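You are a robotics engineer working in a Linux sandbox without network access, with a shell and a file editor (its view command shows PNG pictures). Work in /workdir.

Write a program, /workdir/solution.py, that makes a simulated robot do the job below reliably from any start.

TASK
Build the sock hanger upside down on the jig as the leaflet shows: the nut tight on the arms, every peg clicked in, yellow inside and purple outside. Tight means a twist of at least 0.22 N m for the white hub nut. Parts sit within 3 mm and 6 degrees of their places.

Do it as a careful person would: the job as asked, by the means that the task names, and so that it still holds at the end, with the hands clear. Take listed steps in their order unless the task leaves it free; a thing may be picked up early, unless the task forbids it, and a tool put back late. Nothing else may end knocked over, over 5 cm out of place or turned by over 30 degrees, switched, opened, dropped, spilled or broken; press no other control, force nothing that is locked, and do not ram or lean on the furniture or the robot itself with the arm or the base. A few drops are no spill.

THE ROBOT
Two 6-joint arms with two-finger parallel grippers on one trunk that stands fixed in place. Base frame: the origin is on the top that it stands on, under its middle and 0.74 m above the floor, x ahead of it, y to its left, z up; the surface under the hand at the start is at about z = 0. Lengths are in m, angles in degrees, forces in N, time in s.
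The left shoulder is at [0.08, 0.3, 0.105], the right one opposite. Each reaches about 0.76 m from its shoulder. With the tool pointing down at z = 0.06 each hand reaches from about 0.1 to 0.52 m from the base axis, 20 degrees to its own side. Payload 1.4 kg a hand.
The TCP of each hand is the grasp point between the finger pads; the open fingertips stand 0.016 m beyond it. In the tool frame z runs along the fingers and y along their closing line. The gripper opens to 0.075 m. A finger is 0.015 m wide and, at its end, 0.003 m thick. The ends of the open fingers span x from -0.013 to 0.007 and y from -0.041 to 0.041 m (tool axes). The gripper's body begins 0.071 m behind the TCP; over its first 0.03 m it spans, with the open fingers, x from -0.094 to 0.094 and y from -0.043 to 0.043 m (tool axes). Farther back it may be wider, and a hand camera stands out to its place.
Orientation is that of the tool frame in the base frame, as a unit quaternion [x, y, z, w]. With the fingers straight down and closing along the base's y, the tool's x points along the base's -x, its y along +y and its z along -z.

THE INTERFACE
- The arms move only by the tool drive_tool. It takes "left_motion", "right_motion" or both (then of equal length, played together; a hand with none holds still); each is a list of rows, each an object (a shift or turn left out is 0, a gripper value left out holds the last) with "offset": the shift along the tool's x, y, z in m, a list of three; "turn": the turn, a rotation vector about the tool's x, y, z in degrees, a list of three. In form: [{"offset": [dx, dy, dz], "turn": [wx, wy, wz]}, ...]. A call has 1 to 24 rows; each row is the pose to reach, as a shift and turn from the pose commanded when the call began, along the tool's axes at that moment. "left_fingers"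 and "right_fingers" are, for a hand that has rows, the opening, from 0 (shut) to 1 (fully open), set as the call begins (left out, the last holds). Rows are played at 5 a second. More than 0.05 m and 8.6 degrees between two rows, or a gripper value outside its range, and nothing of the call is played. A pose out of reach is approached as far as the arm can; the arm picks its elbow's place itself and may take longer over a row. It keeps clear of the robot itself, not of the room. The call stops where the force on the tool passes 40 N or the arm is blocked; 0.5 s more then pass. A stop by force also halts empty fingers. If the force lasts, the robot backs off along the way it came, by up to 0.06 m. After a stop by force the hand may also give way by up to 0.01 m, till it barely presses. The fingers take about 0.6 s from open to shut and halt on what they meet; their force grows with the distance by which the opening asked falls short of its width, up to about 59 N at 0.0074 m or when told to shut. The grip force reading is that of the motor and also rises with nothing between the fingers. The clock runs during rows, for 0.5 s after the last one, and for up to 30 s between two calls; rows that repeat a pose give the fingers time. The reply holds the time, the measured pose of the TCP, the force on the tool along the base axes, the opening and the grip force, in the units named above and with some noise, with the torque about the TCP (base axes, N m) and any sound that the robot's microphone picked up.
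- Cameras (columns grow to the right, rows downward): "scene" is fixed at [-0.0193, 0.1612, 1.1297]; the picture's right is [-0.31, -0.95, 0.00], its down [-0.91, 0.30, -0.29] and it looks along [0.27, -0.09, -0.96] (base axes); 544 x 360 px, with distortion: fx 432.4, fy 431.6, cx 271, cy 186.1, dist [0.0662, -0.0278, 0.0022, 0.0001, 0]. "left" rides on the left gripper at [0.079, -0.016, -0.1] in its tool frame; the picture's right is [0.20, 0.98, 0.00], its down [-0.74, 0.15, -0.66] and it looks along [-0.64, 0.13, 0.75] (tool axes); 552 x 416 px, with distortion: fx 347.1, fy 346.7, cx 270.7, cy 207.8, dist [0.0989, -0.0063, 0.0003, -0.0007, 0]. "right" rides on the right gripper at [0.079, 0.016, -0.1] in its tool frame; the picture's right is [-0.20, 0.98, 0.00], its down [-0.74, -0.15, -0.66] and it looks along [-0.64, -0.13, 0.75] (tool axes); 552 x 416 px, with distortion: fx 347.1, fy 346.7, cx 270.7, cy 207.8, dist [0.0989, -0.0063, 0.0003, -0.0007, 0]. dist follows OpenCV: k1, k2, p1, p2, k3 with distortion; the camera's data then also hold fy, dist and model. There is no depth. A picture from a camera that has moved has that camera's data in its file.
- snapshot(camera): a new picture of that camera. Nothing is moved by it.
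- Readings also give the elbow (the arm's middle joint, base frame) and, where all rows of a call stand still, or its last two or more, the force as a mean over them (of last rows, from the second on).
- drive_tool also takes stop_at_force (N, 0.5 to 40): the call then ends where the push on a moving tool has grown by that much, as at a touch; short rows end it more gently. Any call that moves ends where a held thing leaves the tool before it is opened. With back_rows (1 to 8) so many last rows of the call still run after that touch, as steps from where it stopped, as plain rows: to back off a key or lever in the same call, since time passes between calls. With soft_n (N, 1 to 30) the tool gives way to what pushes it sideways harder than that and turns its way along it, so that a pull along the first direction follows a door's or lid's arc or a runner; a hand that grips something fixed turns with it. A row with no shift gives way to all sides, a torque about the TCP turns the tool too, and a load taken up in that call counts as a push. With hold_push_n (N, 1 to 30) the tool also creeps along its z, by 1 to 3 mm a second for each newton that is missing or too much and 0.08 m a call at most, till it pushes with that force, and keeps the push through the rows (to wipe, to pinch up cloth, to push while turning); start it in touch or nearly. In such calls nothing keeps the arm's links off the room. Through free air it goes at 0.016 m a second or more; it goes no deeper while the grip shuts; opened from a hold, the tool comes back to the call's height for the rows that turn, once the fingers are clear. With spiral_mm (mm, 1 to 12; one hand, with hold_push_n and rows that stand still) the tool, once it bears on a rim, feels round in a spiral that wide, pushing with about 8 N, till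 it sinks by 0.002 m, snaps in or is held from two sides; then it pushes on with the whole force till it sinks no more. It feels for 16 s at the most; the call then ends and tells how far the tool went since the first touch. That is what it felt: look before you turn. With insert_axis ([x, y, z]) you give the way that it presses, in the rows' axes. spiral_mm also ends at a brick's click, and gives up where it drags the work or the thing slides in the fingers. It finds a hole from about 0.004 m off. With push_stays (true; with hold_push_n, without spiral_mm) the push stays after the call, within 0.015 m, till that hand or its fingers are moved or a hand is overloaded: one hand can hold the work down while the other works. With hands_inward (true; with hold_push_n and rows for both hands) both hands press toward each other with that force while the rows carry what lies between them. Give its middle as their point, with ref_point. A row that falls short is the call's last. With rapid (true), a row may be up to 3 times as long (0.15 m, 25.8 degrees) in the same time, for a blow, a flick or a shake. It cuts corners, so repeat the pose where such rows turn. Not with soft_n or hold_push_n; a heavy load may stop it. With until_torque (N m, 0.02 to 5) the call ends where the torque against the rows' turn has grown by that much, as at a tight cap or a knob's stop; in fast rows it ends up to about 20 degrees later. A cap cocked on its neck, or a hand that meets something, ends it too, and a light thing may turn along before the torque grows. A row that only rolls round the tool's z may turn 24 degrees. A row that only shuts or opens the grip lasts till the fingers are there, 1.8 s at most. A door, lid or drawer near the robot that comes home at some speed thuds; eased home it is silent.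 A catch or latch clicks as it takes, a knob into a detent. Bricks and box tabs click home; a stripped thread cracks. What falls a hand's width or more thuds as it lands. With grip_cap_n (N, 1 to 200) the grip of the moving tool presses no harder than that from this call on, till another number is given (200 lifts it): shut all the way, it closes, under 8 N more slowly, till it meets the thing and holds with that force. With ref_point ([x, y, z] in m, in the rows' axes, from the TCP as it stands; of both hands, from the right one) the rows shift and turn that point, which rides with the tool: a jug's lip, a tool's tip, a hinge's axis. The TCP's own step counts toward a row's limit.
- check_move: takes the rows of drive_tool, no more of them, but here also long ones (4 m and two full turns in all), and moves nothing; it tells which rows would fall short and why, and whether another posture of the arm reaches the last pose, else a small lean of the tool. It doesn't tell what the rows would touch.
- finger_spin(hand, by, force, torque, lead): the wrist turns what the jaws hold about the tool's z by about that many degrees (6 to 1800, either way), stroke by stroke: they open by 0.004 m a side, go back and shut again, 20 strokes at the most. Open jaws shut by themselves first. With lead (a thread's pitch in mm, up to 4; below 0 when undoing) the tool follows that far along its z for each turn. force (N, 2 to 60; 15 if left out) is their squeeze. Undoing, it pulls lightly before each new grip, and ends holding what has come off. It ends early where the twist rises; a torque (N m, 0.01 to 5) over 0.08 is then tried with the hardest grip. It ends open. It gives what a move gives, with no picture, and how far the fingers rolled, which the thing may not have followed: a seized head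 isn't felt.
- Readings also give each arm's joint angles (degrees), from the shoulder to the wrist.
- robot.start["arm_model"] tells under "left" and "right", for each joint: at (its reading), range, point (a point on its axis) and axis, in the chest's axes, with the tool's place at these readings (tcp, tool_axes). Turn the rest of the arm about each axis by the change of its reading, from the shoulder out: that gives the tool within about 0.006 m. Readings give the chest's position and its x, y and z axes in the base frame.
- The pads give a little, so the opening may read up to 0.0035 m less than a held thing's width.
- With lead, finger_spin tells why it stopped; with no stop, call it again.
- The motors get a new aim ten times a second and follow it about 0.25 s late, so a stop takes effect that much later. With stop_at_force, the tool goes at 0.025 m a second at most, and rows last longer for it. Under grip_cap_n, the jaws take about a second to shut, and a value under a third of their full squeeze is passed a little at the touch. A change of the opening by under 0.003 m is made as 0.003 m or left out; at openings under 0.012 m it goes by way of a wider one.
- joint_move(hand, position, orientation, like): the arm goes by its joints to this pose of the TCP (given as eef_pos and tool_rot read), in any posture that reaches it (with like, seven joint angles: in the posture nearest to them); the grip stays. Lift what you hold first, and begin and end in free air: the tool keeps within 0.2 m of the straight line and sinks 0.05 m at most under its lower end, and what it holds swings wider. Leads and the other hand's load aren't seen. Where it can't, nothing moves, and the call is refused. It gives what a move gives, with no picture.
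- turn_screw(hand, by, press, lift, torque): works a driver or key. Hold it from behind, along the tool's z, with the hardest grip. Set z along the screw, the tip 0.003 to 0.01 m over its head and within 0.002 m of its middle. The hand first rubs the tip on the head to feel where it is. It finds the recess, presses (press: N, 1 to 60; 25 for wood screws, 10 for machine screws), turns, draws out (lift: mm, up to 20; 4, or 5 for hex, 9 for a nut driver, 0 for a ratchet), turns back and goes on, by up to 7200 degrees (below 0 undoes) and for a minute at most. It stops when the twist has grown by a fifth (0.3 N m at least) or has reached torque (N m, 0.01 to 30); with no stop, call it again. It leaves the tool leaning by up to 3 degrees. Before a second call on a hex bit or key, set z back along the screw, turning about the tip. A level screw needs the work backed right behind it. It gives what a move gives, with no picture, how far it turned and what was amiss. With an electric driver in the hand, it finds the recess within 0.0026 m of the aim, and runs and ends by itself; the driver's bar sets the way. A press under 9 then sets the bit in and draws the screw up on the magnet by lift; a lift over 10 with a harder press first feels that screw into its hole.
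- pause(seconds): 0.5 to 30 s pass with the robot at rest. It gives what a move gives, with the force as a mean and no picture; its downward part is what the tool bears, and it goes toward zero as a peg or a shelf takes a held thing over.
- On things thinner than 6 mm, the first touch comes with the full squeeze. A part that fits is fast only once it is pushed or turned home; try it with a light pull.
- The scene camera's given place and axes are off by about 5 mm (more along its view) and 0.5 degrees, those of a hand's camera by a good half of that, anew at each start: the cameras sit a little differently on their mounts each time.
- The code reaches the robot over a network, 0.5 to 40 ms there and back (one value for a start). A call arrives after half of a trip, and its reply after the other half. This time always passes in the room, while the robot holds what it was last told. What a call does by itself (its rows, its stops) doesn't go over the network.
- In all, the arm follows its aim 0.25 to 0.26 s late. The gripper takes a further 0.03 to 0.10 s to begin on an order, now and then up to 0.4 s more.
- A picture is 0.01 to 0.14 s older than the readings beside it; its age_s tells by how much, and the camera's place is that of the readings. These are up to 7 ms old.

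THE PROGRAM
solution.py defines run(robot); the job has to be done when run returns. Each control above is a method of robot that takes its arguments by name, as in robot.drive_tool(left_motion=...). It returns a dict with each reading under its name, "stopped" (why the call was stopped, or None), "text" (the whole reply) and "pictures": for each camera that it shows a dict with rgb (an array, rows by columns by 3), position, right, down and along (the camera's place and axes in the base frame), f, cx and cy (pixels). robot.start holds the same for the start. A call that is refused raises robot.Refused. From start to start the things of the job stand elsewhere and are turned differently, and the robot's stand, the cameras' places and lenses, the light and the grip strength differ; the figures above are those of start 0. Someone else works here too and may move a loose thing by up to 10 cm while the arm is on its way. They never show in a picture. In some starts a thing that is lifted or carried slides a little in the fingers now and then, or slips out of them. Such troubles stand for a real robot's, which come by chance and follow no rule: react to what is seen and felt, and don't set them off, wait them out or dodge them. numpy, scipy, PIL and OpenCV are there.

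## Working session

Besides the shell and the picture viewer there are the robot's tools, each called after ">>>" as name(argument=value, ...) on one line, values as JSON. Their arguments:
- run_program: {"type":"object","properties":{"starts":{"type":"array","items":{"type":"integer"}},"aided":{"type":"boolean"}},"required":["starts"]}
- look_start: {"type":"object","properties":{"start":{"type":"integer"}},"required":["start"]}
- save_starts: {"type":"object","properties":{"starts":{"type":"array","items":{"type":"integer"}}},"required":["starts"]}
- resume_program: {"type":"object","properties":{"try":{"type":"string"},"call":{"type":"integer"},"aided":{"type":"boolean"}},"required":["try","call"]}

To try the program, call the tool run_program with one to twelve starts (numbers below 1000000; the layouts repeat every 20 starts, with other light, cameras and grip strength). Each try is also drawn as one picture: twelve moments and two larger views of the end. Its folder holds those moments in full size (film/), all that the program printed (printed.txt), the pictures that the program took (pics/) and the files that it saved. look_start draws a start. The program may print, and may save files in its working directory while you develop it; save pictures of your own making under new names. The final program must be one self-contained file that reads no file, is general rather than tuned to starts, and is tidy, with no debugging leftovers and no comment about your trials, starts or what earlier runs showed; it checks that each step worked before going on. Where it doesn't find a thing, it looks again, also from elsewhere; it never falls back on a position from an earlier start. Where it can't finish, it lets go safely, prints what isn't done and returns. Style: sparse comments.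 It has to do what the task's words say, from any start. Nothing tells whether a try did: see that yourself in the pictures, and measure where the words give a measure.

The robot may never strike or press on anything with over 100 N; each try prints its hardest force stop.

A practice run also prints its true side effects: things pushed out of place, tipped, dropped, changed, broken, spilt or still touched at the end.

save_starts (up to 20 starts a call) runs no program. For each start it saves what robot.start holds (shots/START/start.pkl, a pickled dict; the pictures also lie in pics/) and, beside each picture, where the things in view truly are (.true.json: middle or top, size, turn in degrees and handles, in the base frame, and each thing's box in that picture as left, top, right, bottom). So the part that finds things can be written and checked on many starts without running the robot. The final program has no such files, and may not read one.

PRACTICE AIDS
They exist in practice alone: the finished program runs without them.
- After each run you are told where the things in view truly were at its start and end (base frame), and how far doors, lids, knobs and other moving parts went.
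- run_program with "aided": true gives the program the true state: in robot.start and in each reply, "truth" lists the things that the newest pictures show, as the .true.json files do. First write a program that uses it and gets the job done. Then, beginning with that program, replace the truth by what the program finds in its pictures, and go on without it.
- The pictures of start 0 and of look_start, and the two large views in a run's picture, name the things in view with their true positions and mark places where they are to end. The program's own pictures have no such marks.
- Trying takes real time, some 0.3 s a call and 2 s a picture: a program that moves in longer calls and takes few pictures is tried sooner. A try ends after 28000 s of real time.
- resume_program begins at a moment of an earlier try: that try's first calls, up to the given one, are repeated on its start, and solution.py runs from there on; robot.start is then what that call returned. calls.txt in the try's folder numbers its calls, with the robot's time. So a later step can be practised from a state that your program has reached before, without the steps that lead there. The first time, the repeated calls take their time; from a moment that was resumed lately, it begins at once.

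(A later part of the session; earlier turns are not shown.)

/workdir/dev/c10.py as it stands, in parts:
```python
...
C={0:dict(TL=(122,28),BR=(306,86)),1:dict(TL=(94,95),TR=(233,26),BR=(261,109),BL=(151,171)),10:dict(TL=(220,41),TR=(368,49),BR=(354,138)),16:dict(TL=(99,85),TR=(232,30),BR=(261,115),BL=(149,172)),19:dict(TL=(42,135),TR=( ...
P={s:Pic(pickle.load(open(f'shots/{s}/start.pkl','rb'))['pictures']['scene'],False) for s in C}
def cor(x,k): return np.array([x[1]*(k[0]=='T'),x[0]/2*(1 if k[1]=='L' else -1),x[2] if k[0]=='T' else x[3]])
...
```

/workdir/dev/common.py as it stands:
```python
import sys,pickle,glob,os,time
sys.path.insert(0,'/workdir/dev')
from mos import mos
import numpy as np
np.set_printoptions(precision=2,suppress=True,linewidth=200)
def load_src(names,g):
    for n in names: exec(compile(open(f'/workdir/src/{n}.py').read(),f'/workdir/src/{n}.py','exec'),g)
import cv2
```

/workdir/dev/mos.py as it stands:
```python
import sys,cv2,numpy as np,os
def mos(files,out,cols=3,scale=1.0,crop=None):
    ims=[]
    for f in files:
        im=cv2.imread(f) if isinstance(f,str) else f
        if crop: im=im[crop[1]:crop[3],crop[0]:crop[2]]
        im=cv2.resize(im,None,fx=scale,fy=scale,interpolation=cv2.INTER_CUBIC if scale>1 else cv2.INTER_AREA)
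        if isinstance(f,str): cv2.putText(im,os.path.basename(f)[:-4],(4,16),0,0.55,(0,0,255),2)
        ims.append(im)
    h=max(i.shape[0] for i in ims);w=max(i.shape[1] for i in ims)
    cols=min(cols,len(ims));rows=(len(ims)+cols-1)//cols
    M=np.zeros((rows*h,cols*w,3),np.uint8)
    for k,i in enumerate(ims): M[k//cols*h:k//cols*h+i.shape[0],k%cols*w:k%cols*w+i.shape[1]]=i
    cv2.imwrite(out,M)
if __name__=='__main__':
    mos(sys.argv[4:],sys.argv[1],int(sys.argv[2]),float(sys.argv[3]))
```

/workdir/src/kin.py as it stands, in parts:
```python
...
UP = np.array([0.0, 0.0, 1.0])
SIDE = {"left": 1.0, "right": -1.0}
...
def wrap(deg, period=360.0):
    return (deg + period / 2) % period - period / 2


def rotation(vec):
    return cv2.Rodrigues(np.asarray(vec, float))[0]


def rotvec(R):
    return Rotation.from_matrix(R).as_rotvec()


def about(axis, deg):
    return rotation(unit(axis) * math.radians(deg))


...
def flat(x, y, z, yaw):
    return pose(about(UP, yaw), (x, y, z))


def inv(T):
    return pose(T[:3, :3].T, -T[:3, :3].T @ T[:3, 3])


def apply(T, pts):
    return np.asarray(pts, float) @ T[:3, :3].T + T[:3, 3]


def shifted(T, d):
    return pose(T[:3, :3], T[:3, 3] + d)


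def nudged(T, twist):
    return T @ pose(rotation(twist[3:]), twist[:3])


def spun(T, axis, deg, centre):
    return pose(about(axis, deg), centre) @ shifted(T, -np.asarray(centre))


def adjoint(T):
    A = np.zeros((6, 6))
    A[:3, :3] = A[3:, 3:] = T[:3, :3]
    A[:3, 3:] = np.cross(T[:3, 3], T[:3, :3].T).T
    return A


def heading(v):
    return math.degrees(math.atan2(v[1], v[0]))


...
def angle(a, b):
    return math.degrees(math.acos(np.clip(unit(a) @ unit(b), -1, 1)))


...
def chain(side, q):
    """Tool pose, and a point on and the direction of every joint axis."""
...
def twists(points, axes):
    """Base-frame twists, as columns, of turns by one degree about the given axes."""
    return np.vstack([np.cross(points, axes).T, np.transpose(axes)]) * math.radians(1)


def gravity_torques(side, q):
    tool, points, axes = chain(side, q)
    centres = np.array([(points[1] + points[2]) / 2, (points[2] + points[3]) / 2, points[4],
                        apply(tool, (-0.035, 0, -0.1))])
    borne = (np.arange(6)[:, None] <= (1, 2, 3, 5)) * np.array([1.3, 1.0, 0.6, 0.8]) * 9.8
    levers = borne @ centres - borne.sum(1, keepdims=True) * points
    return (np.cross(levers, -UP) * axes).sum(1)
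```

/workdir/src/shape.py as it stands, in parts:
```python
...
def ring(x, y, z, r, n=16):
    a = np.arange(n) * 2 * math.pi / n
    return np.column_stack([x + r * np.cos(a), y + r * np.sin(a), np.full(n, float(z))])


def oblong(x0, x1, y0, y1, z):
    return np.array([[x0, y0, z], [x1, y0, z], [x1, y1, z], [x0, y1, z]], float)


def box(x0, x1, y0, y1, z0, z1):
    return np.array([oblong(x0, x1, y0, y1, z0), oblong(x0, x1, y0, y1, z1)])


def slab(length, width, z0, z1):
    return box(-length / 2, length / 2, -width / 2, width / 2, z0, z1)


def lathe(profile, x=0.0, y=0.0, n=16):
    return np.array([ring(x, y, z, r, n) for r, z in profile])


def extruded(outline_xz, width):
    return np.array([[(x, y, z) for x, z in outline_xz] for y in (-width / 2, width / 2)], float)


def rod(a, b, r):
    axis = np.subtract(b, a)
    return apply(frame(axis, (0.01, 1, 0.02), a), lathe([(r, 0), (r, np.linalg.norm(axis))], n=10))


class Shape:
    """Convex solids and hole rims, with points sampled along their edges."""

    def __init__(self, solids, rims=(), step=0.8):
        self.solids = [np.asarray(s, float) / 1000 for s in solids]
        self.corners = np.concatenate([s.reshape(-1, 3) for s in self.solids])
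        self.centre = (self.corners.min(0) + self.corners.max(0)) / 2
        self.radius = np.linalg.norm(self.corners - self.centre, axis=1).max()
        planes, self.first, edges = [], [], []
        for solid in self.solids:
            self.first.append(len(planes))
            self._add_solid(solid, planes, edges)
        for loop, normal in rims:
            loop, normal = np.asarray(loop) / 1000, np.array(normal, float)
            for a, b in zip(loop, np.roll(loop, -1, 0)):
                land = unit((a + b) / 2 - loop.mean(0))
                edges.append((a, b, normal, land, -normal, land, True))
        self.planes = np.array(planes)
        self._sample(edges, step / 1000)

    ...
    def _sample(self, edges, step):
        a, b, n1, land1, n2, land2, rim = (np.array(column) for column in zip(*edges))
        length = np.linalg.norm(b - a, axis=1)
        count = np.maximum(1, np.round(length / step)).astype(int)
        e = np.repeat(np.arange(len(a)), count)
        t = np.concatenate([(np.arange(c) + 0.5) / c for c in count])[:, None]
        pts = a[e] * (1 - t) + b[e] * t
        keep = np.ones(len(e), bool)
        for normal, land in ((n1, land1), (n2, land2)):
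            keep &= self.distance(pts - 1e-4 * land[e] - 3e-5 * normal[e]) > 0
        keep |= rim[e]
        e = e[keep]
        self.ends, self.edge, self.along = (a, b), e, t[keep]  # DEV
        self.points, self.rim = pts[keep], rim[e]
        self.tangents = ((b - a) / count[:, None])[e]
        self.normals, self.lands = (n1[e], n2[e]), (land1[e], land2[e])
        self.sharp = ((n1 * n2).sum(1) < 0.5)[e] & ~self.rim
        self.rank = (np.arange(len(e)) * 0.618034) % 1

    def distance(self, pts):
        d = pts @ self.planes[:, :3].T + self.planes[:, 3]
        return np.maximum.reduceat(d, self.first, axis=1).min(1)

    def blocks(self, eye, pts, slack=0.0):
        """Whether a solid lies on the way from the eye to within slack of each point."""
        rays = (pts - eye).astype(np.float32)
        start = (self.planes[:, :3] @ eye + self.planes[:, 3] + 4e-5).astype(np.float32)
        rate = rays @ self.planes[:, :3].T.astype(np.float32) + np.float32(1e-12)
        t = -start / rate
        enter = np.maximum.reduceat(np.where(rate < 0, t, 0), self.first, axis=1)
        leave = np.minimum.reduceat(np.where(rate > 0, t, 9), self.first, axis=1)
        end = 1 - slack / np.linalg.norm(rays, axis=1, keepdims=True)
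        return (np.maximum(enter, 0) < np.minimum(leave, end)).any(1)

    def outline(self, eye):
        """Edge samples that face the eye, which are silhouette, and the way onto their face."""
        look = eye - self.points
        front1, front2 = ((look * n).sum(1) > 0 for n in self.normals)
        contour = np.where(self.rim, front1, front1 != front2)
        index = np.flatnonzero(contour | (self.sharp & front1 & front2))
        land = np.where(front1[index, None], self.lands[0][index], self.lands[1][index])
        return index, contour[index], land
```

View /workdir/v/a.png

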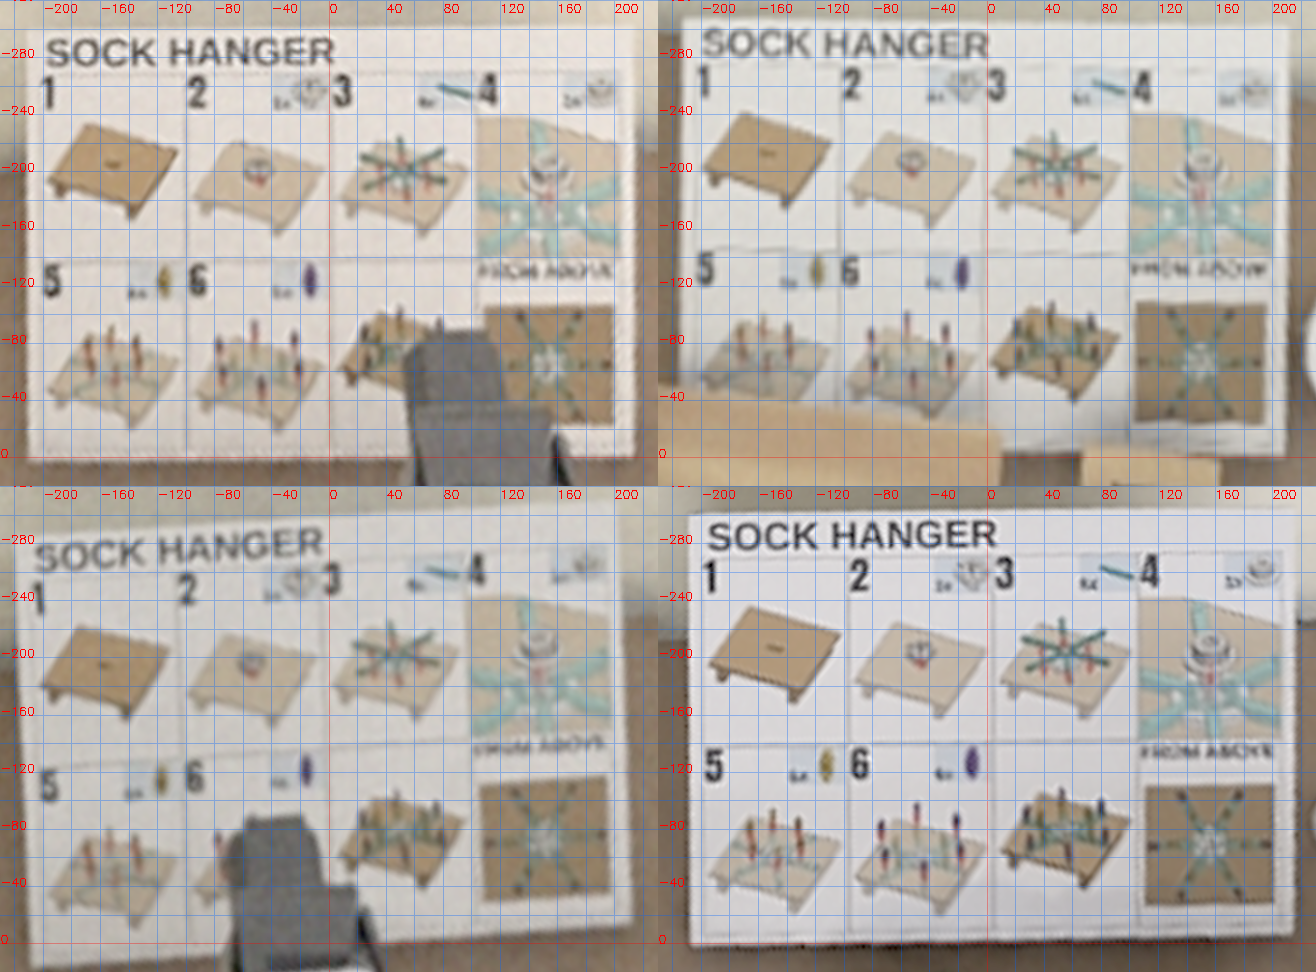

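```bash
cd /workdir && python3 - <<'E'
s=open('src/shape.py').read()
s=s.replace('''    def __init__(self, solids, rims=(), step=0.8):
        self.solids = [np.asarray(s, float) / 1000 for s in solids]
        self.corners = np.concatenate([s.reshape(-1, 3) for s in self.solids])
        self.centre = (self.corners.min(0) + self.corners.max(0)) / 2
''','''    def __init__(self, solids, rims=(), step=0.8):
        self.solids = [np.asarray(s, float) / 1000 for s in solids]
        self.corners = np.concatenate([s.reshape(-1, 3) for s in self.solids])
        self.splits = np.cumsum([s.size // 3 for s in self.solids])[:-1]
        self.low, self.high = self.corners.min(0), self.corners.max(0)
        self.centre = (self.low + self.high) / 2
''')
s=s.replace('''        self.rank = (np.arange(len(e)) * 0.618034) % 1
''','''        self.rank = (np.arange(len(e)) * 0.618034) % 1
        self.probes = np.concatenate([self.corners, self.points[::5]])
''')
i=s.index('    def blocks('); j=s.index('    def outline(')
s=s[:i]+'''    def clearance(self, pts, cap):
        near = ((pts > self.low - cap) & (pts < self.high + cap)).all(1)
        return min(cap, self.distance(pts[near]).min()) if near.any() else cap

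    def blocks(self, eye, pts):
        """Whether a solid lies between the eye and each point."""
        rays = pts - eye + 1e-12
        low, high = (self.low - eye) / rays, (self.high - eye) / rays
        hit = np.minimum(low, high).max(1).clip(0) < np.maximum(low, high).min(1).clip(None, 1)
        if hit.any():
            start = (self.planes[:, :3] @ eye + self.planes[:, 3] + 4e-5).astype(np.float32)
            rate = (rays[hit] @ self.planes[:, :3].T + 1e-12).astype(np.float32)
            t = -start / rate
            enter = np.maximum.reduceat(np.where(rate < 0, t, 0), self.first, axis=1)
            leave = np.minimum.reduceat(np.where(rate > 0, t, 9), self.first, axis=1)
            end = 1 - 0.0006 / np.linalg.norm(rays[hit], axis=1, keepdims=True)
            hit[hit] = (np.maximum(enter, 0) < np.minimum(leave, end)).any(1)
        return hit

'''+s[j:]
s=s.replace('''def rod(a, b, r):''','''def mirrored(half, width):
    return extruded(half + [(-x, z) for x, z in half[::-1]], width)


def rod(a, b, r):''')
open('src/shape.py','w').write(s)
E
cat > src/models.py <<'E'


# ------------------------------------------------------------------ models

JIG_TOP, TRAY_TOP, BLOCK_TOP = 70.0, 16.0, 64.0
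PIN_RADIUS, ARM_HEIGHT = 24.0, 15.0
PEG_HOLES = {"yellow": 56.0, "purple": 102.0}
TRAY_HOLES = [(x, y, TRAY_TOP) for x in (-75, -25, 25, 75) for y in (-48, 0, 48)]
LEAFLET_FACE = pose(np.column_stack([(0, -1, 0), (0.5, 0, 0.866), (-0.866, 0, 0.5)]), (0, 0, 2))
LEAFLET_SHEET, LEAFLET_SQUARE = (-210, 210, 0, 297), (107, 197, 22, 106)

PEG_SOLIDS = [lathe([(6.4, 0), (6.4, 2)]),
              mirrored([(6.9, 2), (8.6, 11), (6.3, 42), (3.6, 52)], 11.8),
              lathe([(2.0, -9.5), (3.0, -7.5), (3.0, 0)], n=12)]
FINGER_RINGS = np.array([oblong(-6, 6.2, 0, 2.8, 15.9), oblong(-26.2, 6.5, 0, 7.4, -11),
                         oblong(-75.6, 6.3, 6, 24, -50.5), oblong(-95, 6, 7, 28, -62)])
FINGER_SOLIDS = [FINGER_RINGS[k:k + 2] for k in range(3)]


def hub_solids():
    solids = [lathe([(42, 0), (42, 4.5)], n=48), lathe([(8, 4.5), (8, 38.5), (6, 40.5)]),
              slab(42, 11, -10, 0)]
    wedge = np.array([[(28.2, -7.4, z), (39.2, -13.7, z), (39.2, 13.7, z), (28.2, 7.4, z)]
                      for z in (4.5, 11.4)])
    pin = lathe([(2.8, 4.5), (2.8, 12.8), (1.8, 13.8)], PIN_RADIUS, n=12)
    for k in range(6):
        solids += [wedge @ about(UP, 60 * k + 30).T, pin @ about(UP, 60 * k).T]
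    bends = np.radians(np.arange(0, 271, 30))
    hook = [(0, 0, -10)] + [(15 * math.sin(a), 0, 15 * math.cos(a) - 40) for a in bends]
    return solids + [rod(a, b, 2.8) for a, b in zip(hook, hook[1:])]


class Kind:
    """A sort of thing: its shape, the coloured marks it is found by and the ways it rests."""

    def __init__(self, name, shape, error, marks=None, rests=((0, 0),), period=360, twins=(),
                 play=(0, 0, 0, 0, 0, 0), fitted_above=-1.0):
        self.name, self.shape, self.marks, self.period = name, shape, marks or shape, period
        self.twins, self.play, self.fitted_above = twins, spread(*play), fitted_above
        self.rests = [self.resting(tilt, roll) for tilt, roll in rests]
        turn = math.degrees(error / 1000 / shape.radius)
        A = adjoint(pose(None, shape.centre))
        self.noise = A @ spread(error, error, error, turn, turn, turn) @ A.T

    def resting(self, tilt, roll):
        R = about((1, 0, 0), tilt) @ about(UP, roll)
        x, y, _ = R @ self.shape.centre
        return pose(R, (-x, -y, -(self.shape.corners @ R[2]).min() if tilt else 0.0))


def spread(x, y, z, tilt_x, tilt_y, yaw):
    """Covariance of a pose from deviations in mm and degrees."""
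    return np.diag(np.r_[np.array([x, y, z]) / 1000, np.radians([tilt_x, tilt_y, yaw])] ** 2)


def slotted(name, solids, length, width, top, error):
    slot = slab(length, width, top - 0.1, top)
    return Kind(name, Shape(solids, [(slot[1], UP)], 1.2), error, Shape([slot]), period=180,
                fitted_above=(top - 0.5) / 1000)


JIG = slotted("jig", [slab(290, 270, 58, JIG_TOP), box(100, 120, -125, 125, 0, 58),
                      box(-120, -100, -125, 125, 0, 58)], 47.2, 13.1, JIG_TOP, 0.3)
BLOCK = slotted("block", [slab(90, 60, 0, BLOCK_TOP)], 52, 16, BLOCK_TOP, 0.5)
TRAY = Kind("tray", Shape([slab(190, 132, 0, TRAY_TOP)], step=1.2), 0.3,
            Shape([PEG_SOLIDS[1] + hole for hole in TRAY_HOLES], step=5), period=180,
            fitted_above=0.0155)
LEAFLET = Kind("leaflet", Shape([apply(LEAFLET_FACE, box(*LEAFLET_SHEET, -2, 0)),
                                 box(4, 150, -210, 210, 0, 1)],
                                [(apply(LEAFLET_FACE, oblong(*LEAFLET_SQUARE, 0)),
                                  LEAFLET_FACE[:3, 2])], 1.5), 2.0, fitted_above=0.0015)
HUB = Kind("hub", Shape(hub_solids()), 0.15, play=(0.5, 0.5, 0.5, 1.5, 1.5, 10),
           rests=[(0, 0)] + [(55, roll) for roll in (0, 180, 30, -30, 150, -150)]
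           + [(139, roll) for roll in range(0, 360, 30)],
           twins=[flat(0, 0, 0, yaw) for yaw in range(60, 360, 60)])
ARM = Kind("arm", Shape([box(-8.5, 22, -7, 7, 5, ARM_HEIGHT), box(22, 114, -7, 7, 0, ARM_HEIGHT)],
                        [(ring(x, 0, ARM_HEIGHT, 3.4), UP) for x in (0, *PEG_HOLES.values())]),
           0.1, rests=[(0, 0), (90, 0), (-90, 0), (180, 0)],
           twins=[spun(spun(np.eye(4), (1, 0, 0), roll, (0, 0, 0.0075)), UP, yaw, (0.05275, 0, 0))
                  for roll in (0, 90, 180, 270) for yaw in (0, 180)][1:])
NUT = Kind("nut", Shape([lathe([(27, 0), (27, 3.7)], n=40), lathe([(17.2, 3.7), (17.2, 22)], n=32)],
                        [(ring(0, 0, 22, 8.3, 24), UP), (ring(0, 0, 0, 8.3, 24), -UP)]),
           0.15, rests=[(0, 0), (118, 0), (180, 0)])
PEG = Kind("peg", Shape(PEG_SOLIDS), 0.25, rests=[(90, 0), (94, 90)], play=(0.3, 0.3, 0, 1, 1, 3))
FINGERS = [Kind("finger", Shape([solid * (1, s, 1) for solid in FINGER_SOLIDS]), 0.3,
                fitted_above=-0.045) for s in (1, -1)]
RAIL = Kind("rail", Shape([box(-95, 7, -60, 60, -85, -59)], step=5), 1.0)
E
cat > src/vision.py <<'E'


# ---------------------------------------------------------------- pictures

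Edges = namedtuple("Edges", "points tangents lands contour rim share")
Fit = namedtuple("Fit", "pose step cov score count")


def ramp(values, zero, one):
    return np.clip((values - zero) / (one - zero), 0, 1)


class View:
    """An undistorted picture of a hand camera, with a soft mask for each colour."""

    def __init__(self, picture, hand):
        self.hand, self.posture = hand, hand.posture
        self.focal = np.array([picture["f"], picture.get("fy", picture["f"])])
        self.middle = np.array([picture["cx"], picture["cy"]])
        self.size = picture["rgb"].shape[1::-1]
        K = np.column_stack([np.eye(3, 2) * self.focal, (*self.middle, 1)])
        dist = np.array(picture.get("dist", np.zeros(5)), float)
        source = cv2.initUndistortRectifyMap(K, dist, None, K, self.size, cv2.CV_32FC2)[0]
        self.inside = ((source > 3) & (source < np.subtract(self.size, 4))).all(2)
        rgb = cv2.remap(np.float32(picture["rgb"]), source, None, cv2.INTER_CUBIC,
                        borderMode=cv2.BORDER_REPLICATE)
        self.image = cv2.GaussianBlur(rgb, (0, 0), 0.7).clip(1)
        self.gripper = self.silhouette(hand.parts, 5)
        self.colours = self._classify(np.median(self.image[self.gripper], axis=0))

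    def _classify(self, grey):
        rgb = self.image / grey
        hue, saturation, value = cv2.split(cv2.cvtColor(rgb, cv2.COLOR_RGB2HSV))
        self.warmth = (rgb[..., 0] - rgb[..., 2]) / value

        def tinted(centre, width, pale, full):
            return (ramp(abs(hue - centre), width + 4, width) * ramp(saturation, pale, full)
                    * ramp(value, 0.6, 0.9))

        around = cv2.morphologyEx(value * (self.warmth > 0.2), cv2.MORPH_CLOSE, np.ones((45, 45)))
        colours = {"teal": tinted(175, 32, 0.15, 0.3), "purple": tinted(272, 32, 0.25, 0.4),
                   "yellow": tinted(51, 13, 0.55, 0.72),
                   "white": ramp(self.warmth, 0.2, 0.1) * ramp(saturation, 0.33, 0.25)
                   * ramp(value, 1.3, 1.7) * ~self.gripper,
                   "black": ramp(value, 1.9, 1.4) * ramp(saturation, 0.35, 0.22),
                   "slot": ramp(value / around.clip(0.1), 0.8, 0.65) * ~self.gripper
                   * (self.warmth > 0.15)}
        colours["pegs"] = np.maximum(colours["yellow"], colours["purple"])
        return {name: np.float32(mask) for name, mask in colours.items()}

    @property
    def camera(self):
        return self.hand.camera.pose

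    def project(self, pts):
        seen = apply(inv(self.camera), pts)
        return seen[..., :2] / seen[..., 2:].clip(0.005) * self.focal + self.middle

    def pixels_per_metre(self, point):
        return self.focal[0] / max(apply(inv(self.camera), point)[2], 0.05)

    def ground(self, uv, height):
        """Where the rays through these pixels come down to a height."""
        camera = self.camera
        rays = (uv - self.middle) / self.focal @ camera[:3, :2].T + camera[:3, 2]
        return camera[:3, 3] + rays * (height - camera[2, 3]) / rays[..., 2:].clip(None, -0.01)

    def lookup(self, image, uv):
        u, v = np.moveaxis(np.clip(uv + 0.5, 0, np.subtract(self.size, 1)).astype(int), -1, 0)
        return image[v, u]

    def paint(self, canvas, shape, T, corner=(0, 0), scale=1.0):
        uv = (self.project(apply(T, shape.corners)) - corner) * scale
        for part in np.split(np.int32(uv.clip(-4000, 4000) * 8), shape.splits):
            cv2.fillConvexPoly(canvas, cv2.convexHull(part), 1, shift=3)
        return canvas

    def silhouette(self, things, grow):
        canvas = np.zeros(self.size[::-1], np.uint8)
        for thing in things:
            self.paint(canvas, thing.kind.shape, thing.pose)
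        return cv2.dilate(canvas, np.ones((2 * grow + 1, 2 * grow + 1))) > 0

    def _peaks(self, uv, normals, reach, colour, outer):
        """Places and strengths of the picture's edges along each normal."""
        steps = np.arange(-math.ceil(reach) - 2, math.ceil(reach) + 2.1, 0.5)
        grid = np.float32(uv[:, None] + normals[:, None] * steps[:, None])
        along = np.float32(normals[:, None, ::-1] * (1.2, -1.2))
        profile = sum(cv2.remap(self.image, grid + k * along, None, cv2.INTER_CUBIC,
                                borderMode=cv2.BORDER_REPLICATE) for k in (-1, 0, 1)) / 3
        slope = np.linalg.norm(profile[:, 4:-2] - profile[:, 2:-4], axis=2)
        before, here, after = slope[:, :-2], slope[:, 1:-1], slope[:, 2:]
        strength = ramp(here, 2.0, 8.0) * (here > before) * (here >= after)
        strength *= 0.6 + 0.4 * here / (here.max(1, keepdims=True) + 1e-6)
        if colour:
            mask = cv2.remap(self.colours[colour], grid, None, cv2.INTER_LINEAR)
            strength *= mask[:, :-8] * (1 - 0.5 * mask[:, 8:] * outer[:, None])
        bend = np.minimum(before - 2 * here + after, -1e-6)
        return steps[4:-4] + np.clip(0.25 * (before - after) / bend, -0.3, 0.3), strength

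    def fit(self, edges, colour, prior, cov, start, reach):
        """The pose near the prior that lays the model's edges on the picture's."""
        shift = inv(prior) @ start
        step = np.r_[shift[:3, 3], rotvec(shift[:3, :3]), 0.0]
        stiffness = np.eye(7) / 0.3 ** 2  # the seventh unknown is the bloom of bright outlines
        stiffness[:6, :6] = np.linalg.inv(cov)
        back = inv(self.camera)
        for width in np.geomspace(max(reach, 2.0), 1.5, 2 + int(2.5 * math.log(max(reach / 2, 1)))):
            T = nudged(prior, step[:6])
            uv, ahead, inward = self.project(apply(T, [
                edges.points, edges.points + edges.tangents, edges.points + 1e-4 * edges.lands]))
            normals = (ahead - uv)[:, ::-1] * (1, -1)
            normals *= np.where((normals * (inward - uv)).sum(1) > 0, -1, 1)[:, None]
            normals /= np.linalg.norm(normals, axis=1, keepdims=True) + 1e-9
            seen = apply(back @ T, edges.points)
            depth = seen[:, 2:].clip(0.005)
            rate = np.column_stack([normals, -(normals * seen[:, :2] / depth).sum(1)])
            rate = rate * self.focal[0] / depth @ (back @ prior)[:3, :3]
            lever = edges.points @ rotation(step[3:6]).T
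            J = np.column_stack([rate, np.cross(lever, rate), edges.contour])
            places, strength = self._peaks(uv, normals, 1.3 * width, colour,
                                           edges.contour & ~edges.rim)
            places += (J @ step)[:, None]
            for _ in range(3):
                match = strength * np.exp(-((places - (J @ step)[:, None]) / width) ** 2)
                best = np.arange(len(J)), match.argmax(1)
                weighted = J.T * match[best] / (0.4 * width) ** 2
                firmness = weighted @ J + stiffness
                step = np.linalg.solve(firmness, weighted @ places[best])
        return Fit(nudged(prior, step[:6]), step[:6], np.linalg.inv(firmness)[:6, :6],
                   match[best].mean(), len(J))


class Patch:
    """The part of a colour mask around a point, on which silhouettes are tried out."""

    def __init__(self, view, mask, centre, radius, reach, hidden):
        self.view = view
        size = radius * view.pixels_per_metre(centre)
        self.scale = min(1.0, 40 / size)
        self.reach = math.ceil(reach * self.scale)
        half = math.ceil(1.5 * size * self.scale) + self.reach
        steps = np.arange(-half, half + 1) / self.scale
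        uv = view.project(centre) + np.stack(np.meshgrid(steps, steps), -1)
        self.corner = uv[self.reach, self.reach]
        spots = view.ground(uv[1::3, 1::3], centre[2])
        clear = np.float32(~hidden(spots.reshape(-1, 3))).reshape(spots.shape[:2])
        inside, colour = view.lookup(view.inside, uv), view.lookup(mask, uv)
        self.clear = np.maximum(cv2.resize(clear, uv.shape[:2]), colour) * inside
        self.votes = (2 * colour - 1) * self.clear

    def match(self, marks, T):
        """Best shift of the marks: explained area, pose, share in sight and share in colour."""
        canvas = np.zeros(np.subtract(self.votes.shape, 2 * self.reach), np.float32)
        self.view.paint(canvas, marks, T, self.corner, self.scale)
        steps = np.linspace(-1, 1, 2 * self.reach + 1) ** 2
        area = canvas.sum() + 1e-6
        gains = cv2.matchTemplate(self.votes, canvas, cv2.TM_CCORR)
        x, y = cv2.minMaxLoc(gains - 0.03 * area * (steps + steps[:, None]))[3]
        clear = (self.clear[y:y + len(canvas), x:x + len(canvas)] * canvas).sum() + 1e-6
        centre = apply(T, marks.centre)
        uv = self.view.project(centre) + (np.array([x, y]) - self.reach) / self.scale
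        moved = shifted(T, self.view.ground(uv, centre[2]) - centre)
        return gains[y, x] / self.scale ** 2, moved, clear / area, (1 + gains[y, x] / clear) / 2
E
cat > src/world.py <<'E'


# ------------------------------------------------------- what is known where

Posture = namedtuple("Posture", "joints slack opening")

CAMERA_MOUNT = {
    "left": pose(rotation(np.radians((-34.36, -27.97, 74.7))), (0.079, -0.016, -0.1)),
    "right": pose(rotation(np.radians((-29.4, -36.2, 96.85))), (0.079, 0.016, -0.1))}
DRIFT = np.array([0.04, 0.03, 0.03, 0.04, 0.04, 0.04])
EXACT = np.zeros((6, 6))


class Belief:
    """One Kalman filter over the arms' geometry and the poses of all things."""

    def __init__(self):
        self.nodes, self.cov = [], np.zeros((0, 0))

    def enrol(self, node, size):
        self.nodes.append(node)
        self.cov = np.pad(self.cov, (0, size))
        return slice(len(self.cov) - size, len(self.cov))

    def reset(self, node, cov):
        self.cov[node.slot] = self.cov[:, node.slot] = 0
        self.cov[node.slot, node.slot] = cov

    def relative(self, thing, camera):
        """Sensitivity and covariance of a thing's pose as a camera sees it."""
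        H = adjoint(inv(thing.pose)) @ (thing.jacobian() - camera.jacobian())
        return H, H @ self.cov @ H.T + thing.kind.noise

    def update(self, H, cov, fit):
        gain = np.linalg.solve(cov, H @ self.cov).T
        self.cov -= gain @ (cov - fit.cov) @ gain.T
        self.cov = (self.cov + self.cov.T) / 2
        change = gain @ fit.step
        for node in self.nodes:
            if node.known:
                node.correct(change[node.slot])


class Node:
    """An uncertain pose that rides on its parent's."""

    def __init__(self, belief, size=6):
        self.belief, self.slot = belief, belief.enrol(self, size)
        self.parent = self.local = None

    @property
    def known(self):
        return self.local is not None

    @property
    def pose(self):
        return self.parent.pose @ self.local if self.parent else self.local

    def put(self, T, cov, axes=None, parent=None):
        self.parent, self.local = parent, inv(parent.pose) @ T if parent else T
        self.belief.reset(self, EXACT)
        self.loosen(cov, axes)

    def loosen(self, cov, axes=None):
        A = np.eye(6) if axes is None else adjoint(inv(self.pose) @ axes)
        self.belief.cov[self.slot, self.slot] += A @ cov @ A.T

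    def jacobian(self):
        J = self.parent.jacobian() if self.parent else np.zeros((6, len(self.belief.cov)))
        J[:, self.slot] = self.own_jacobian()
        return J

    def own_jacobian(self):
        return adjoint(self.pose)

    def correct(self, change):
        self.local = nudged(self.local, change)


class Thing(Node):
    def __init__(self, belief, kind, colour):
        super().__init__(belief)
        self.kind, self.colour = kind, colour
        self.edge_colour = colour if kind.marks is kind.shape else None
        self.seen_in, self.share, self.mounted = None, 0.0, False

    def __str__(self):
        return f"{self.colour} peg" if self.kind is PEG else self.kind.name

    @property
    def centre(self):
        return apply(self.pose, self.kind.shape.centre)

    def lay(self, T, shift, turn):
        """Take it to rest at T, give or take a shift (mm) and a turn on its support."""
        self.put(T, self.kind.play)
        self.loosen(spread(shift, shift, 0.1, 0.05, 0.05, turn), pose(None, self.centre))

    def forget(self):
        self.parent = self.local = self.seen_in = None
        self.mounted = False


class Linkage(Node):
    """An arm's true tool pose: each joint has an offset, a sag, a backlash and a drift."""

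    def __init__(self, belief, side):
        super().__init__(belief, 24)
        self.side, self.foot = side, np.array([0.06, 0.3 * SIDE[side], 0.0])
        self.parent, self.camera = Node(belief), Node(belief)
        self.parent.local = spun(flat(0.005, 0, 0, 0), (0, 1, 0), -0.9, self.foot + 0.064 * UP)
        self.camera.parent, self.camera.local = self, CAMERA_MOUNT[side]
        self.errors = np.zeros((4, 6))
        self.errors[1], self.errors[2, 0] = (0, 0.05, 0, 0.55, 1.25, 0), 0.13
        self.parts = [Thing(belief, kind, "black") for kind in (*FINGERS, RAIL)]
        self.posture = None
        self.doubt()

    def doubt(self):
        sag = (0, 0.02, 0.02, 0.12, 0.2, 0.2)
        self.belief.reset(self, np.diag(np.r_[1, 1, 1, 2, 2, 3, sag, [0.04] * 6, DRIFT] ** 2))
        self.parent.put(self.parent.pose, spread(6, 6, 3, 0.4, 0.4, 0), pose(None, self.foot))
        self.belief.reset(self.camera, spread(4, 4, 5, 0.2, 0.2, 0.2))

    def read(self, reply):
        q = np.delete(reply[f"{self.side}_joint angles"], 2)
        tool, points, axes = chain(self.side, q)
        J = twists(points - tool[:3, 3], axes)[:3] * 1000
        miss = (reply[f"{self.side}_eef_pos"] - tool[:3, 3]) * 1000
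        q = q + J.T @ np.linalg.solve(J @ J.T + 4 * np.eye(3), miss)
        slack = np.zeros(6)
        if self.posture:
            slack = np.clip(self.posture.slack - (q - self.posture.joints) / 0.17, -1, 1)
        self.take(Posture(q, slack, reply[f"{self.side}_gripper_width"]))

    def take(self, posture):
        if self.posture:
            kept = np.exp(-abs(posture.joints - self.posture.joints) / 3)
            drift = np.arange(self.slot.stop - 6, self.slot.stop)
            self.errors[3] *= kept
            self.belief.cov[drift] *= kept[:, None]
            self.belief.cov[:, drift] *= kept
            self.belief.cov[drift, drift] += (1 - kept ** 2) * DRIFT ** 2
        self.posture = posture
        self.causes = np.array([np.ones(6), gravity_torques(self.side, posture.joints),
                                posture.slack, np.ones(6)])
        for part, s in zip(self.parts, (0.5, -0.5, 0)):
            part.parent, part.local = self, pose(None, (0, s * posture.opening, 0))
        self.correct(np.zeros(24))

    def correct(self, change):
        self.errors += change.reshape(4, 6)
        self.bias = (self.errors * self.causes).sum(0)
        self.local, *self.joint_axes = chain(self.side, self.posture.joints + self.bias)

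    def own_jacobian(self):
        J = adjoint(self.parent.pose) @ twists(*self.joint_axes)
        return np.tile(J, 4) * self.causes.ravel()


class World:
    """Finds the things in the hand cameras' pictures and keeps track of them."""

    def __init__(self, belief):
        self.belief, self.leads = belief, []
        self.jig, self.block = Thing(belief, JIG, "slot"), Thing(belief, BLOCK, "slot")
        self.tray, self.leaflet = Thing(belief, TRAY, "pegs"), Thing(belief, LEAFLET, "white")
        self.hub, self.nut = Thing(belief, HUB, "white"), Thing(belief, NUT, "white")
        self.arms = [Thing(belief, ARM, "teal") for _ in range(6)]
        self.pegs = [Thing(belief, PEG, colour) for colour in PEG_HOLES for _ in range(6)]
        self.parts = [self.hub, self.nut, *self.arms, *self.pegs]
        self.things = [self.tray, *self.arms, self.jig, self.block, self.hub, self.nut,
                       *self.pegs, self.leaflet]

    def present(self):
        return [thing for thing in self.things if thing.known]

    def support(self, point):
        """Height of the top under a point."""
        for stand in (self.jig, self.block, self.tray):
            top = stand.kind.shape.high
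            if stand.known and (abs(apply(inv(stand.pose), point)) < top)[:2].all():
                return top[2]
        return 0.0

    def hidden(self, view, skip, pts):
        blocked, eye = np.zeros(len(pts), bool), view.camera[:3, 3]
        for other in view.hand.parts + self.present():
            if other is not skip:
                back = inv(other.pose)
                blocked |= other.kind.shape.blocks(apply(back, eye), apply(back, pts))
        return blocked

    def edges(self, view, thing, T):
        """The thing's edge samples that the view would show if it were at T."""
        shape, eye = thing.kind.shape, apply(inv(T), view.camera[:3, 3])
        index, contour, lands = shape.outline(eye)
        points, tangents = shape.points[index], shape.tangents[index]
        uv, ahead = view.project(apply(T, [points, points + tangents]))
        length = np.linalg.norm(ahead - uv, axis=1) * (points[:, 2] > thing.kind.fitted_above)
        use = np.flatnonzero(shape.rank[index] < length / (3 if thing.edge_colour else 5))
        use = use[~shape.blocks(eye, points[use])]
        total = max(len(use), 1)
        use = use[view.lookup(view.inside, uv[use])]
        use = use[~self.hidden(view, thing, apply(T, points[use]))]
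        return Edges(points[use], tangents[use], lands[use], contour[use], shape.rim[index[use]],
                     len(use) / total)

    def refine(self, view, thing, prior, cov, start, reach):
        for width in ([reach, 3] if reach > 5 else [reach]):
            edges = self.edges(view, thing, start)
            if len(edges.points) < 20:
                return None, edges.share
            fit = view.fit(edges, thing.edge_colour, prior, cov, start, width)
            start = fit.pose
        return fit, edges.share

    def patch(self, view, thing, centre, reach, mask=None):
        mask = view.colours[thing.colour] if mask is None else mask
        return Patch(view, mask, centre, thing.kind.marks.radius, reach,
                     functools.partial(self.hidden, view, thing))

    def track(self, view, thing, least_share=0.25):
        """Update a thing from a view: True if it is there, False if not, None if out of sight."""
        T, kind = thing.pose, thing.kind
        uv = view.project(apply(T, kind.shape.probes[::7]))
        shown = view.lookup(view.inside, uv)
        far = np.linalg.norm(thing.centre - view.camera[:3, 3]) > 0.3 + 5 * kind.shape.radius
        if far or shown.mean() < 0.6 * least_share:
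            return None
        H, cov = self.belief.relative(thing, view.hand.camera)
        moves = [view.project(apply(nudged(T, d), kind.shape.probes[::7][shown])) - uv[shown]
                 for d in np.linalg.cholesky(cov).T]
        reach = min(2.5 * math.sqrt(np.square(moves).sum((0, 2)).mean()) + 1.5, 60)
        start = T
        if reach > 9 and kind not in (*FINGERS, LEAFLET):
            patch = self.patch(view, thing, apply(T, kind.marks.centre), reach)
            _, moved, share, cover = patch.match(kind.marks, T)
            if share > 0.6 and cover > 0.6 and (kind is not TRAY or share > 0.85 or reach < 25):
                start, reach = moved, 6 + reach / 5
            elif reach > 18:
                return False if share > 0.8 and thing.edge_colour else None
        fit, share = self.refine(view, thing, T, cov, start, reach)
        if fit is None or share < least_share:
            return None
        surprise = fit.step @ np.linalg.solve(cov, fit.step)
        note("fit", view, thing, fit, share, reach, surprise)  # DEV
        if fit.score < 0.45 or surprise > 30:
            return False
        self.belief.update(H, cov, fit)
        thing.seen_in, thing.share = view, share
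        return True

    def identify(self, view, thing):
        """Switch to a look-alike pose of the thing where that fits the view better."""
        cov = self.belief.relative(thing, view.hand.camera)[1]
        best, best_score = np.eye(4), 0.0
        for k, twin in enumerate([np.eye(4), *thing.kind.twins]):
            T, A = thing.pose @ twin, adjoint(inv(twin))
            fit, _ = self.refine(view, thing, T, A @ cov @ A.T, T, 4)
            score = fit.score + 0.01 * (k == 0) + 0.03 * (T[2, 2] > 0.9) if fit else 0.0
            if score > best_score:
                best, best_score = twin, score
        A, slot = adjoint(inv(best)), thing.slot
        thing.local = thing.local @ best
        self.belief.cov[slot] = A @ self.belief.cov[slot]
        self.belief.cov[:, slot] = self.belief.cov[:, slot] @ A.T

    def observe(self, view):
        for thing in self.present():
            if thing.seen_in is not view:
                self.track(view, thing)

    def discover(self, view, things):
        """Try the missing ones of these things on the blobs that nothing known explains."""
        for colour in dict.fromkeys(thing.colour for thing in things if not thing.known):
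            alike = [t for t in self.present() if t.edge_colour == colour or t is self.leaflet]
            mask = view.colours[colour] * view.inside * ~view.silhouette(alike, 3)
            solid = cv2.morphologyEx(np.uint8(mask > 0.5), cv2.MORPH_OPEN, np.ones((3, 3)))
            grow = 45 if colour == "pegs" else 3
            count, labels = cv2.connectedComponents(cv2.dilate(solid, np.ones((grow, grow))))
            areas = np.bincount(labels[solid > 0], minlength=count)
            for label in [k for k in np.argsort(-areas)[:12] if areas[k] > 40]:
                blob = (labels == label) * mask
                missing = {t.kind: t for t in things if t.colour == colour and not t.known}
                self._explain(view, blob, missing.values())

    def _explain(self, view, blob, things):
        uv, area = np.argwhere(blob > 0.5).mean(0)[::-1], blob.sum()
        guesses = [(*match, thing) for thing in things
                   for match in self._guess(view, thing, blob, uv, area)]
        guesses.sort(key=lambda guess: -guess[0])
        best = None
        for gain, T, share, cover, thing in guesses[:6]:
            if share < 0.8 or cover < 0.7 or gain < 0.25 * area:
                continue
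            thing.lay(T, 5, 5)
            cov = self.belief.relative(thing, view.hand.camera)[1]
            fit, _ = self.refine(view, thing, T, cov, T, 8 if thing.edge_colour else 20)
            thing.forget()
            if fit and (best is None or fit.score + gain / area > best[0]):
                best = fit.score + gain / area, thing, T, fit.pose
        if best:
            _, thing, T, fitted = best
            centre, goal = (apply(U, thing.kind.marks.centre) for U in (T, fitted))
            turn = math.degrees(rotvec(fitted[:3, :3] @ T[:3, :3].T)[2])
            goal = view.ground(view.project(goal), centre[2])
            thing.lay(shifted(spun(T, UP, turn, centre), goal - centre), 2, 2)
            self.identify(view, thing)
            thing.lay(thing.pose, 40, 6)
            if not self._crowded(thing) and self.track(view, thing, 0.3 if thing is self.jig else 0.6):
                note("found", view, thing)  # DEV
                return
            thing.forget()
        if guesses:
            gain, T, _, cover, thing = guesses[0]
            spot = view.ground(uv, apply(T, thing.kind.marks.centre)[2])
            self.leads.append((cover, thing.colour, spot))

    def _crowded(self, thing):
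        reach = 0.03 if thing.kind is ARM else 0.008
        return any(other is not thing and other.kind is thing.kind
                   and np.linalg.norm(other.centre - thing.centre) < reach
                   and other.seen_in is not self.newest for other in self.present())

    def _guess(self, view, thing, blob, uv, area):
        kind, floor = thing.kind, 0.0
        if thing in self.parts:
            floor = next(top for top in (JIG_TOP / 1000, TRAY_TOP / 1000, 0.0)
                         if not top or self.support(view.ground(uv, top + 0.01)) == top)
        patches = {}
        for rest in kind.rests:
            standing = kind is HUB and rest[2, 2] > 0.9
            rest = shifted(rest, UP * (max(floor, BLOCK_TOP / 1000) if standing else floor))
            height = round(apply(rest, kind.marks.centre)[2], 3)
            spot = view.ground(uv, height)
            size = area / (kind.marks.radius * view.pixels_per_metre(spot)) ** 2
            if not (0.02 < size < 4 and np.linalg.norm(spot - view.hand.foot) < 0.85):
                continue
            if height not in patches:
                reach = 0.45 * kind.marks.radius * view.pixels_per_metre(spot)
                patches[height] = self.patch(view, thing, spot, reach, blob)
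            round_one = kind is NUT and abs(rest[2, 2]) > 0.9
            step = 360 if round_one else 15 if thing.colour == "white" else 6
            for yaw in range(0, kind.period, step):
                yield patches[height].match(kind.marks, flat(*spot[:2], 0, yaw) @ rest)

    def stock_tray(self, views):
        """Put a peg of the colour that the views show into each hole of the tray."""
        holes = [self.tray.pose @ pose(None, np.divide(hole, 1000)) for hole in TRAY_HOLES]
        pts = np.array([apply(T, np.outer((0.035, 0.042, 0.049), UP)) for T in holes])
        yellowness = np.zeros(len(holes))
        for view in views:
            view.hand.take(view.posture)
            shade = (view.colours["yellow"] - view.colours["purple"]) * view.inside
            yellowness += view.lookup(shade, view.project(pts)).sum(1)
        for peg, k in zip(self.pegs, np.argsort(-yellowness)):
            peg.put(holes[k], spread(0.3, 0.3, 0.1, 0.7, 0.7, 3), parent=self.tray)

    def locate_leaflet(self, views):
        """Search behind the jig for the sheet, which is cooler in tone than all around it."""
        def border(x0, x1, y0, y1, out):
            loop = oblong(x0 - out, x1 + out, y0 - out, y1 + out, 0)
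            return np.concatenate(np.linspace(loop, np.roll(loop, -1, 0), 7)[1:-1])

        pairs = [np.concatenate([border(*LEAFLET_SHEET, out), border(*LEAFLET_SQUARE, -out)])
                 for out in (-6, 9)]
        axes = self.jig.pose @ flat(0, 0, 0, 90)
        axes = axes @ flat(0, 0, 0, 0 if axes[:2, 0] @ (axes[:2, 3] + (0.3, 0)) > 0 else 180)
        poses = np.array([axes @ flat(x, y, 0, yaw) for x in np.arange(0.13, 0.31, 0.008)
                          for y in np.arange(-0.24, 0.245, 0.01) for yaw in range(-15, 16, 3)])
        pts = apply(LEAFLET_FACE, pairs) / 1000
        pts = np.einsum("nij,abj->anbi", poses[:, :3, :3], pts) + poses[:, None, :3, 3]
        score = np.zeros(len(poses))
        for view in views:
            view.hand.take(view.posture)
            if view.lookup(view.inside, view.project(pts[0, ::50])).mean() > 0.2:
                uv = view.project(pts)
                usable = view.inside & ~view.gripper & ~view.silhouette([self.jig], 2)
                paper, beside = view.lookup(view.warmth, uv)
                contrast = np.clip(beside - paper, -0.15, 0.15) * (paper < 0.1)
                score += (contrast * view.lookup(usable, uv).all(0)).sum(1)
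        note("leaflet", score.max(), np.percentile(score, 99))  # DEV
        if score.max() > 2:
            self.leaflet.lay(poses[score.argmax()], 5, 1.5)

    def digest(self, views):
        """Calibrate the arms and map the table from a set of views."""
        hands = {view.hand: view.hand.posture for view in views}
        for wanted in (self.things[:8], self.things[:9], self.things[:11]):
            self.leads = []
            for hand in hands:
                hand.doubt()
            for thing in self.present():
                if thing.kind is ARM:
                    thing.forget()
                else:
                    thing.lay(thing.pose, 10, 2)
            for view in views:
                view.hand.take(view.posture)
                self.newest = view
                for finger in view.hand.parts[:2]:
                    self.track(view, finger)
                self.observe(view)
                self.discover(view, wanted)
                self.observe(view)
            if self.jig.known and not self.leaflet.known:
                self.locate_leaflet(views)
        for hand, posture in hands.items():
            hand.take(posture)
E
cat > dev/off.py <<'E'
# offline helpers on the real sources
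from common import *
import json
NOTES=[]
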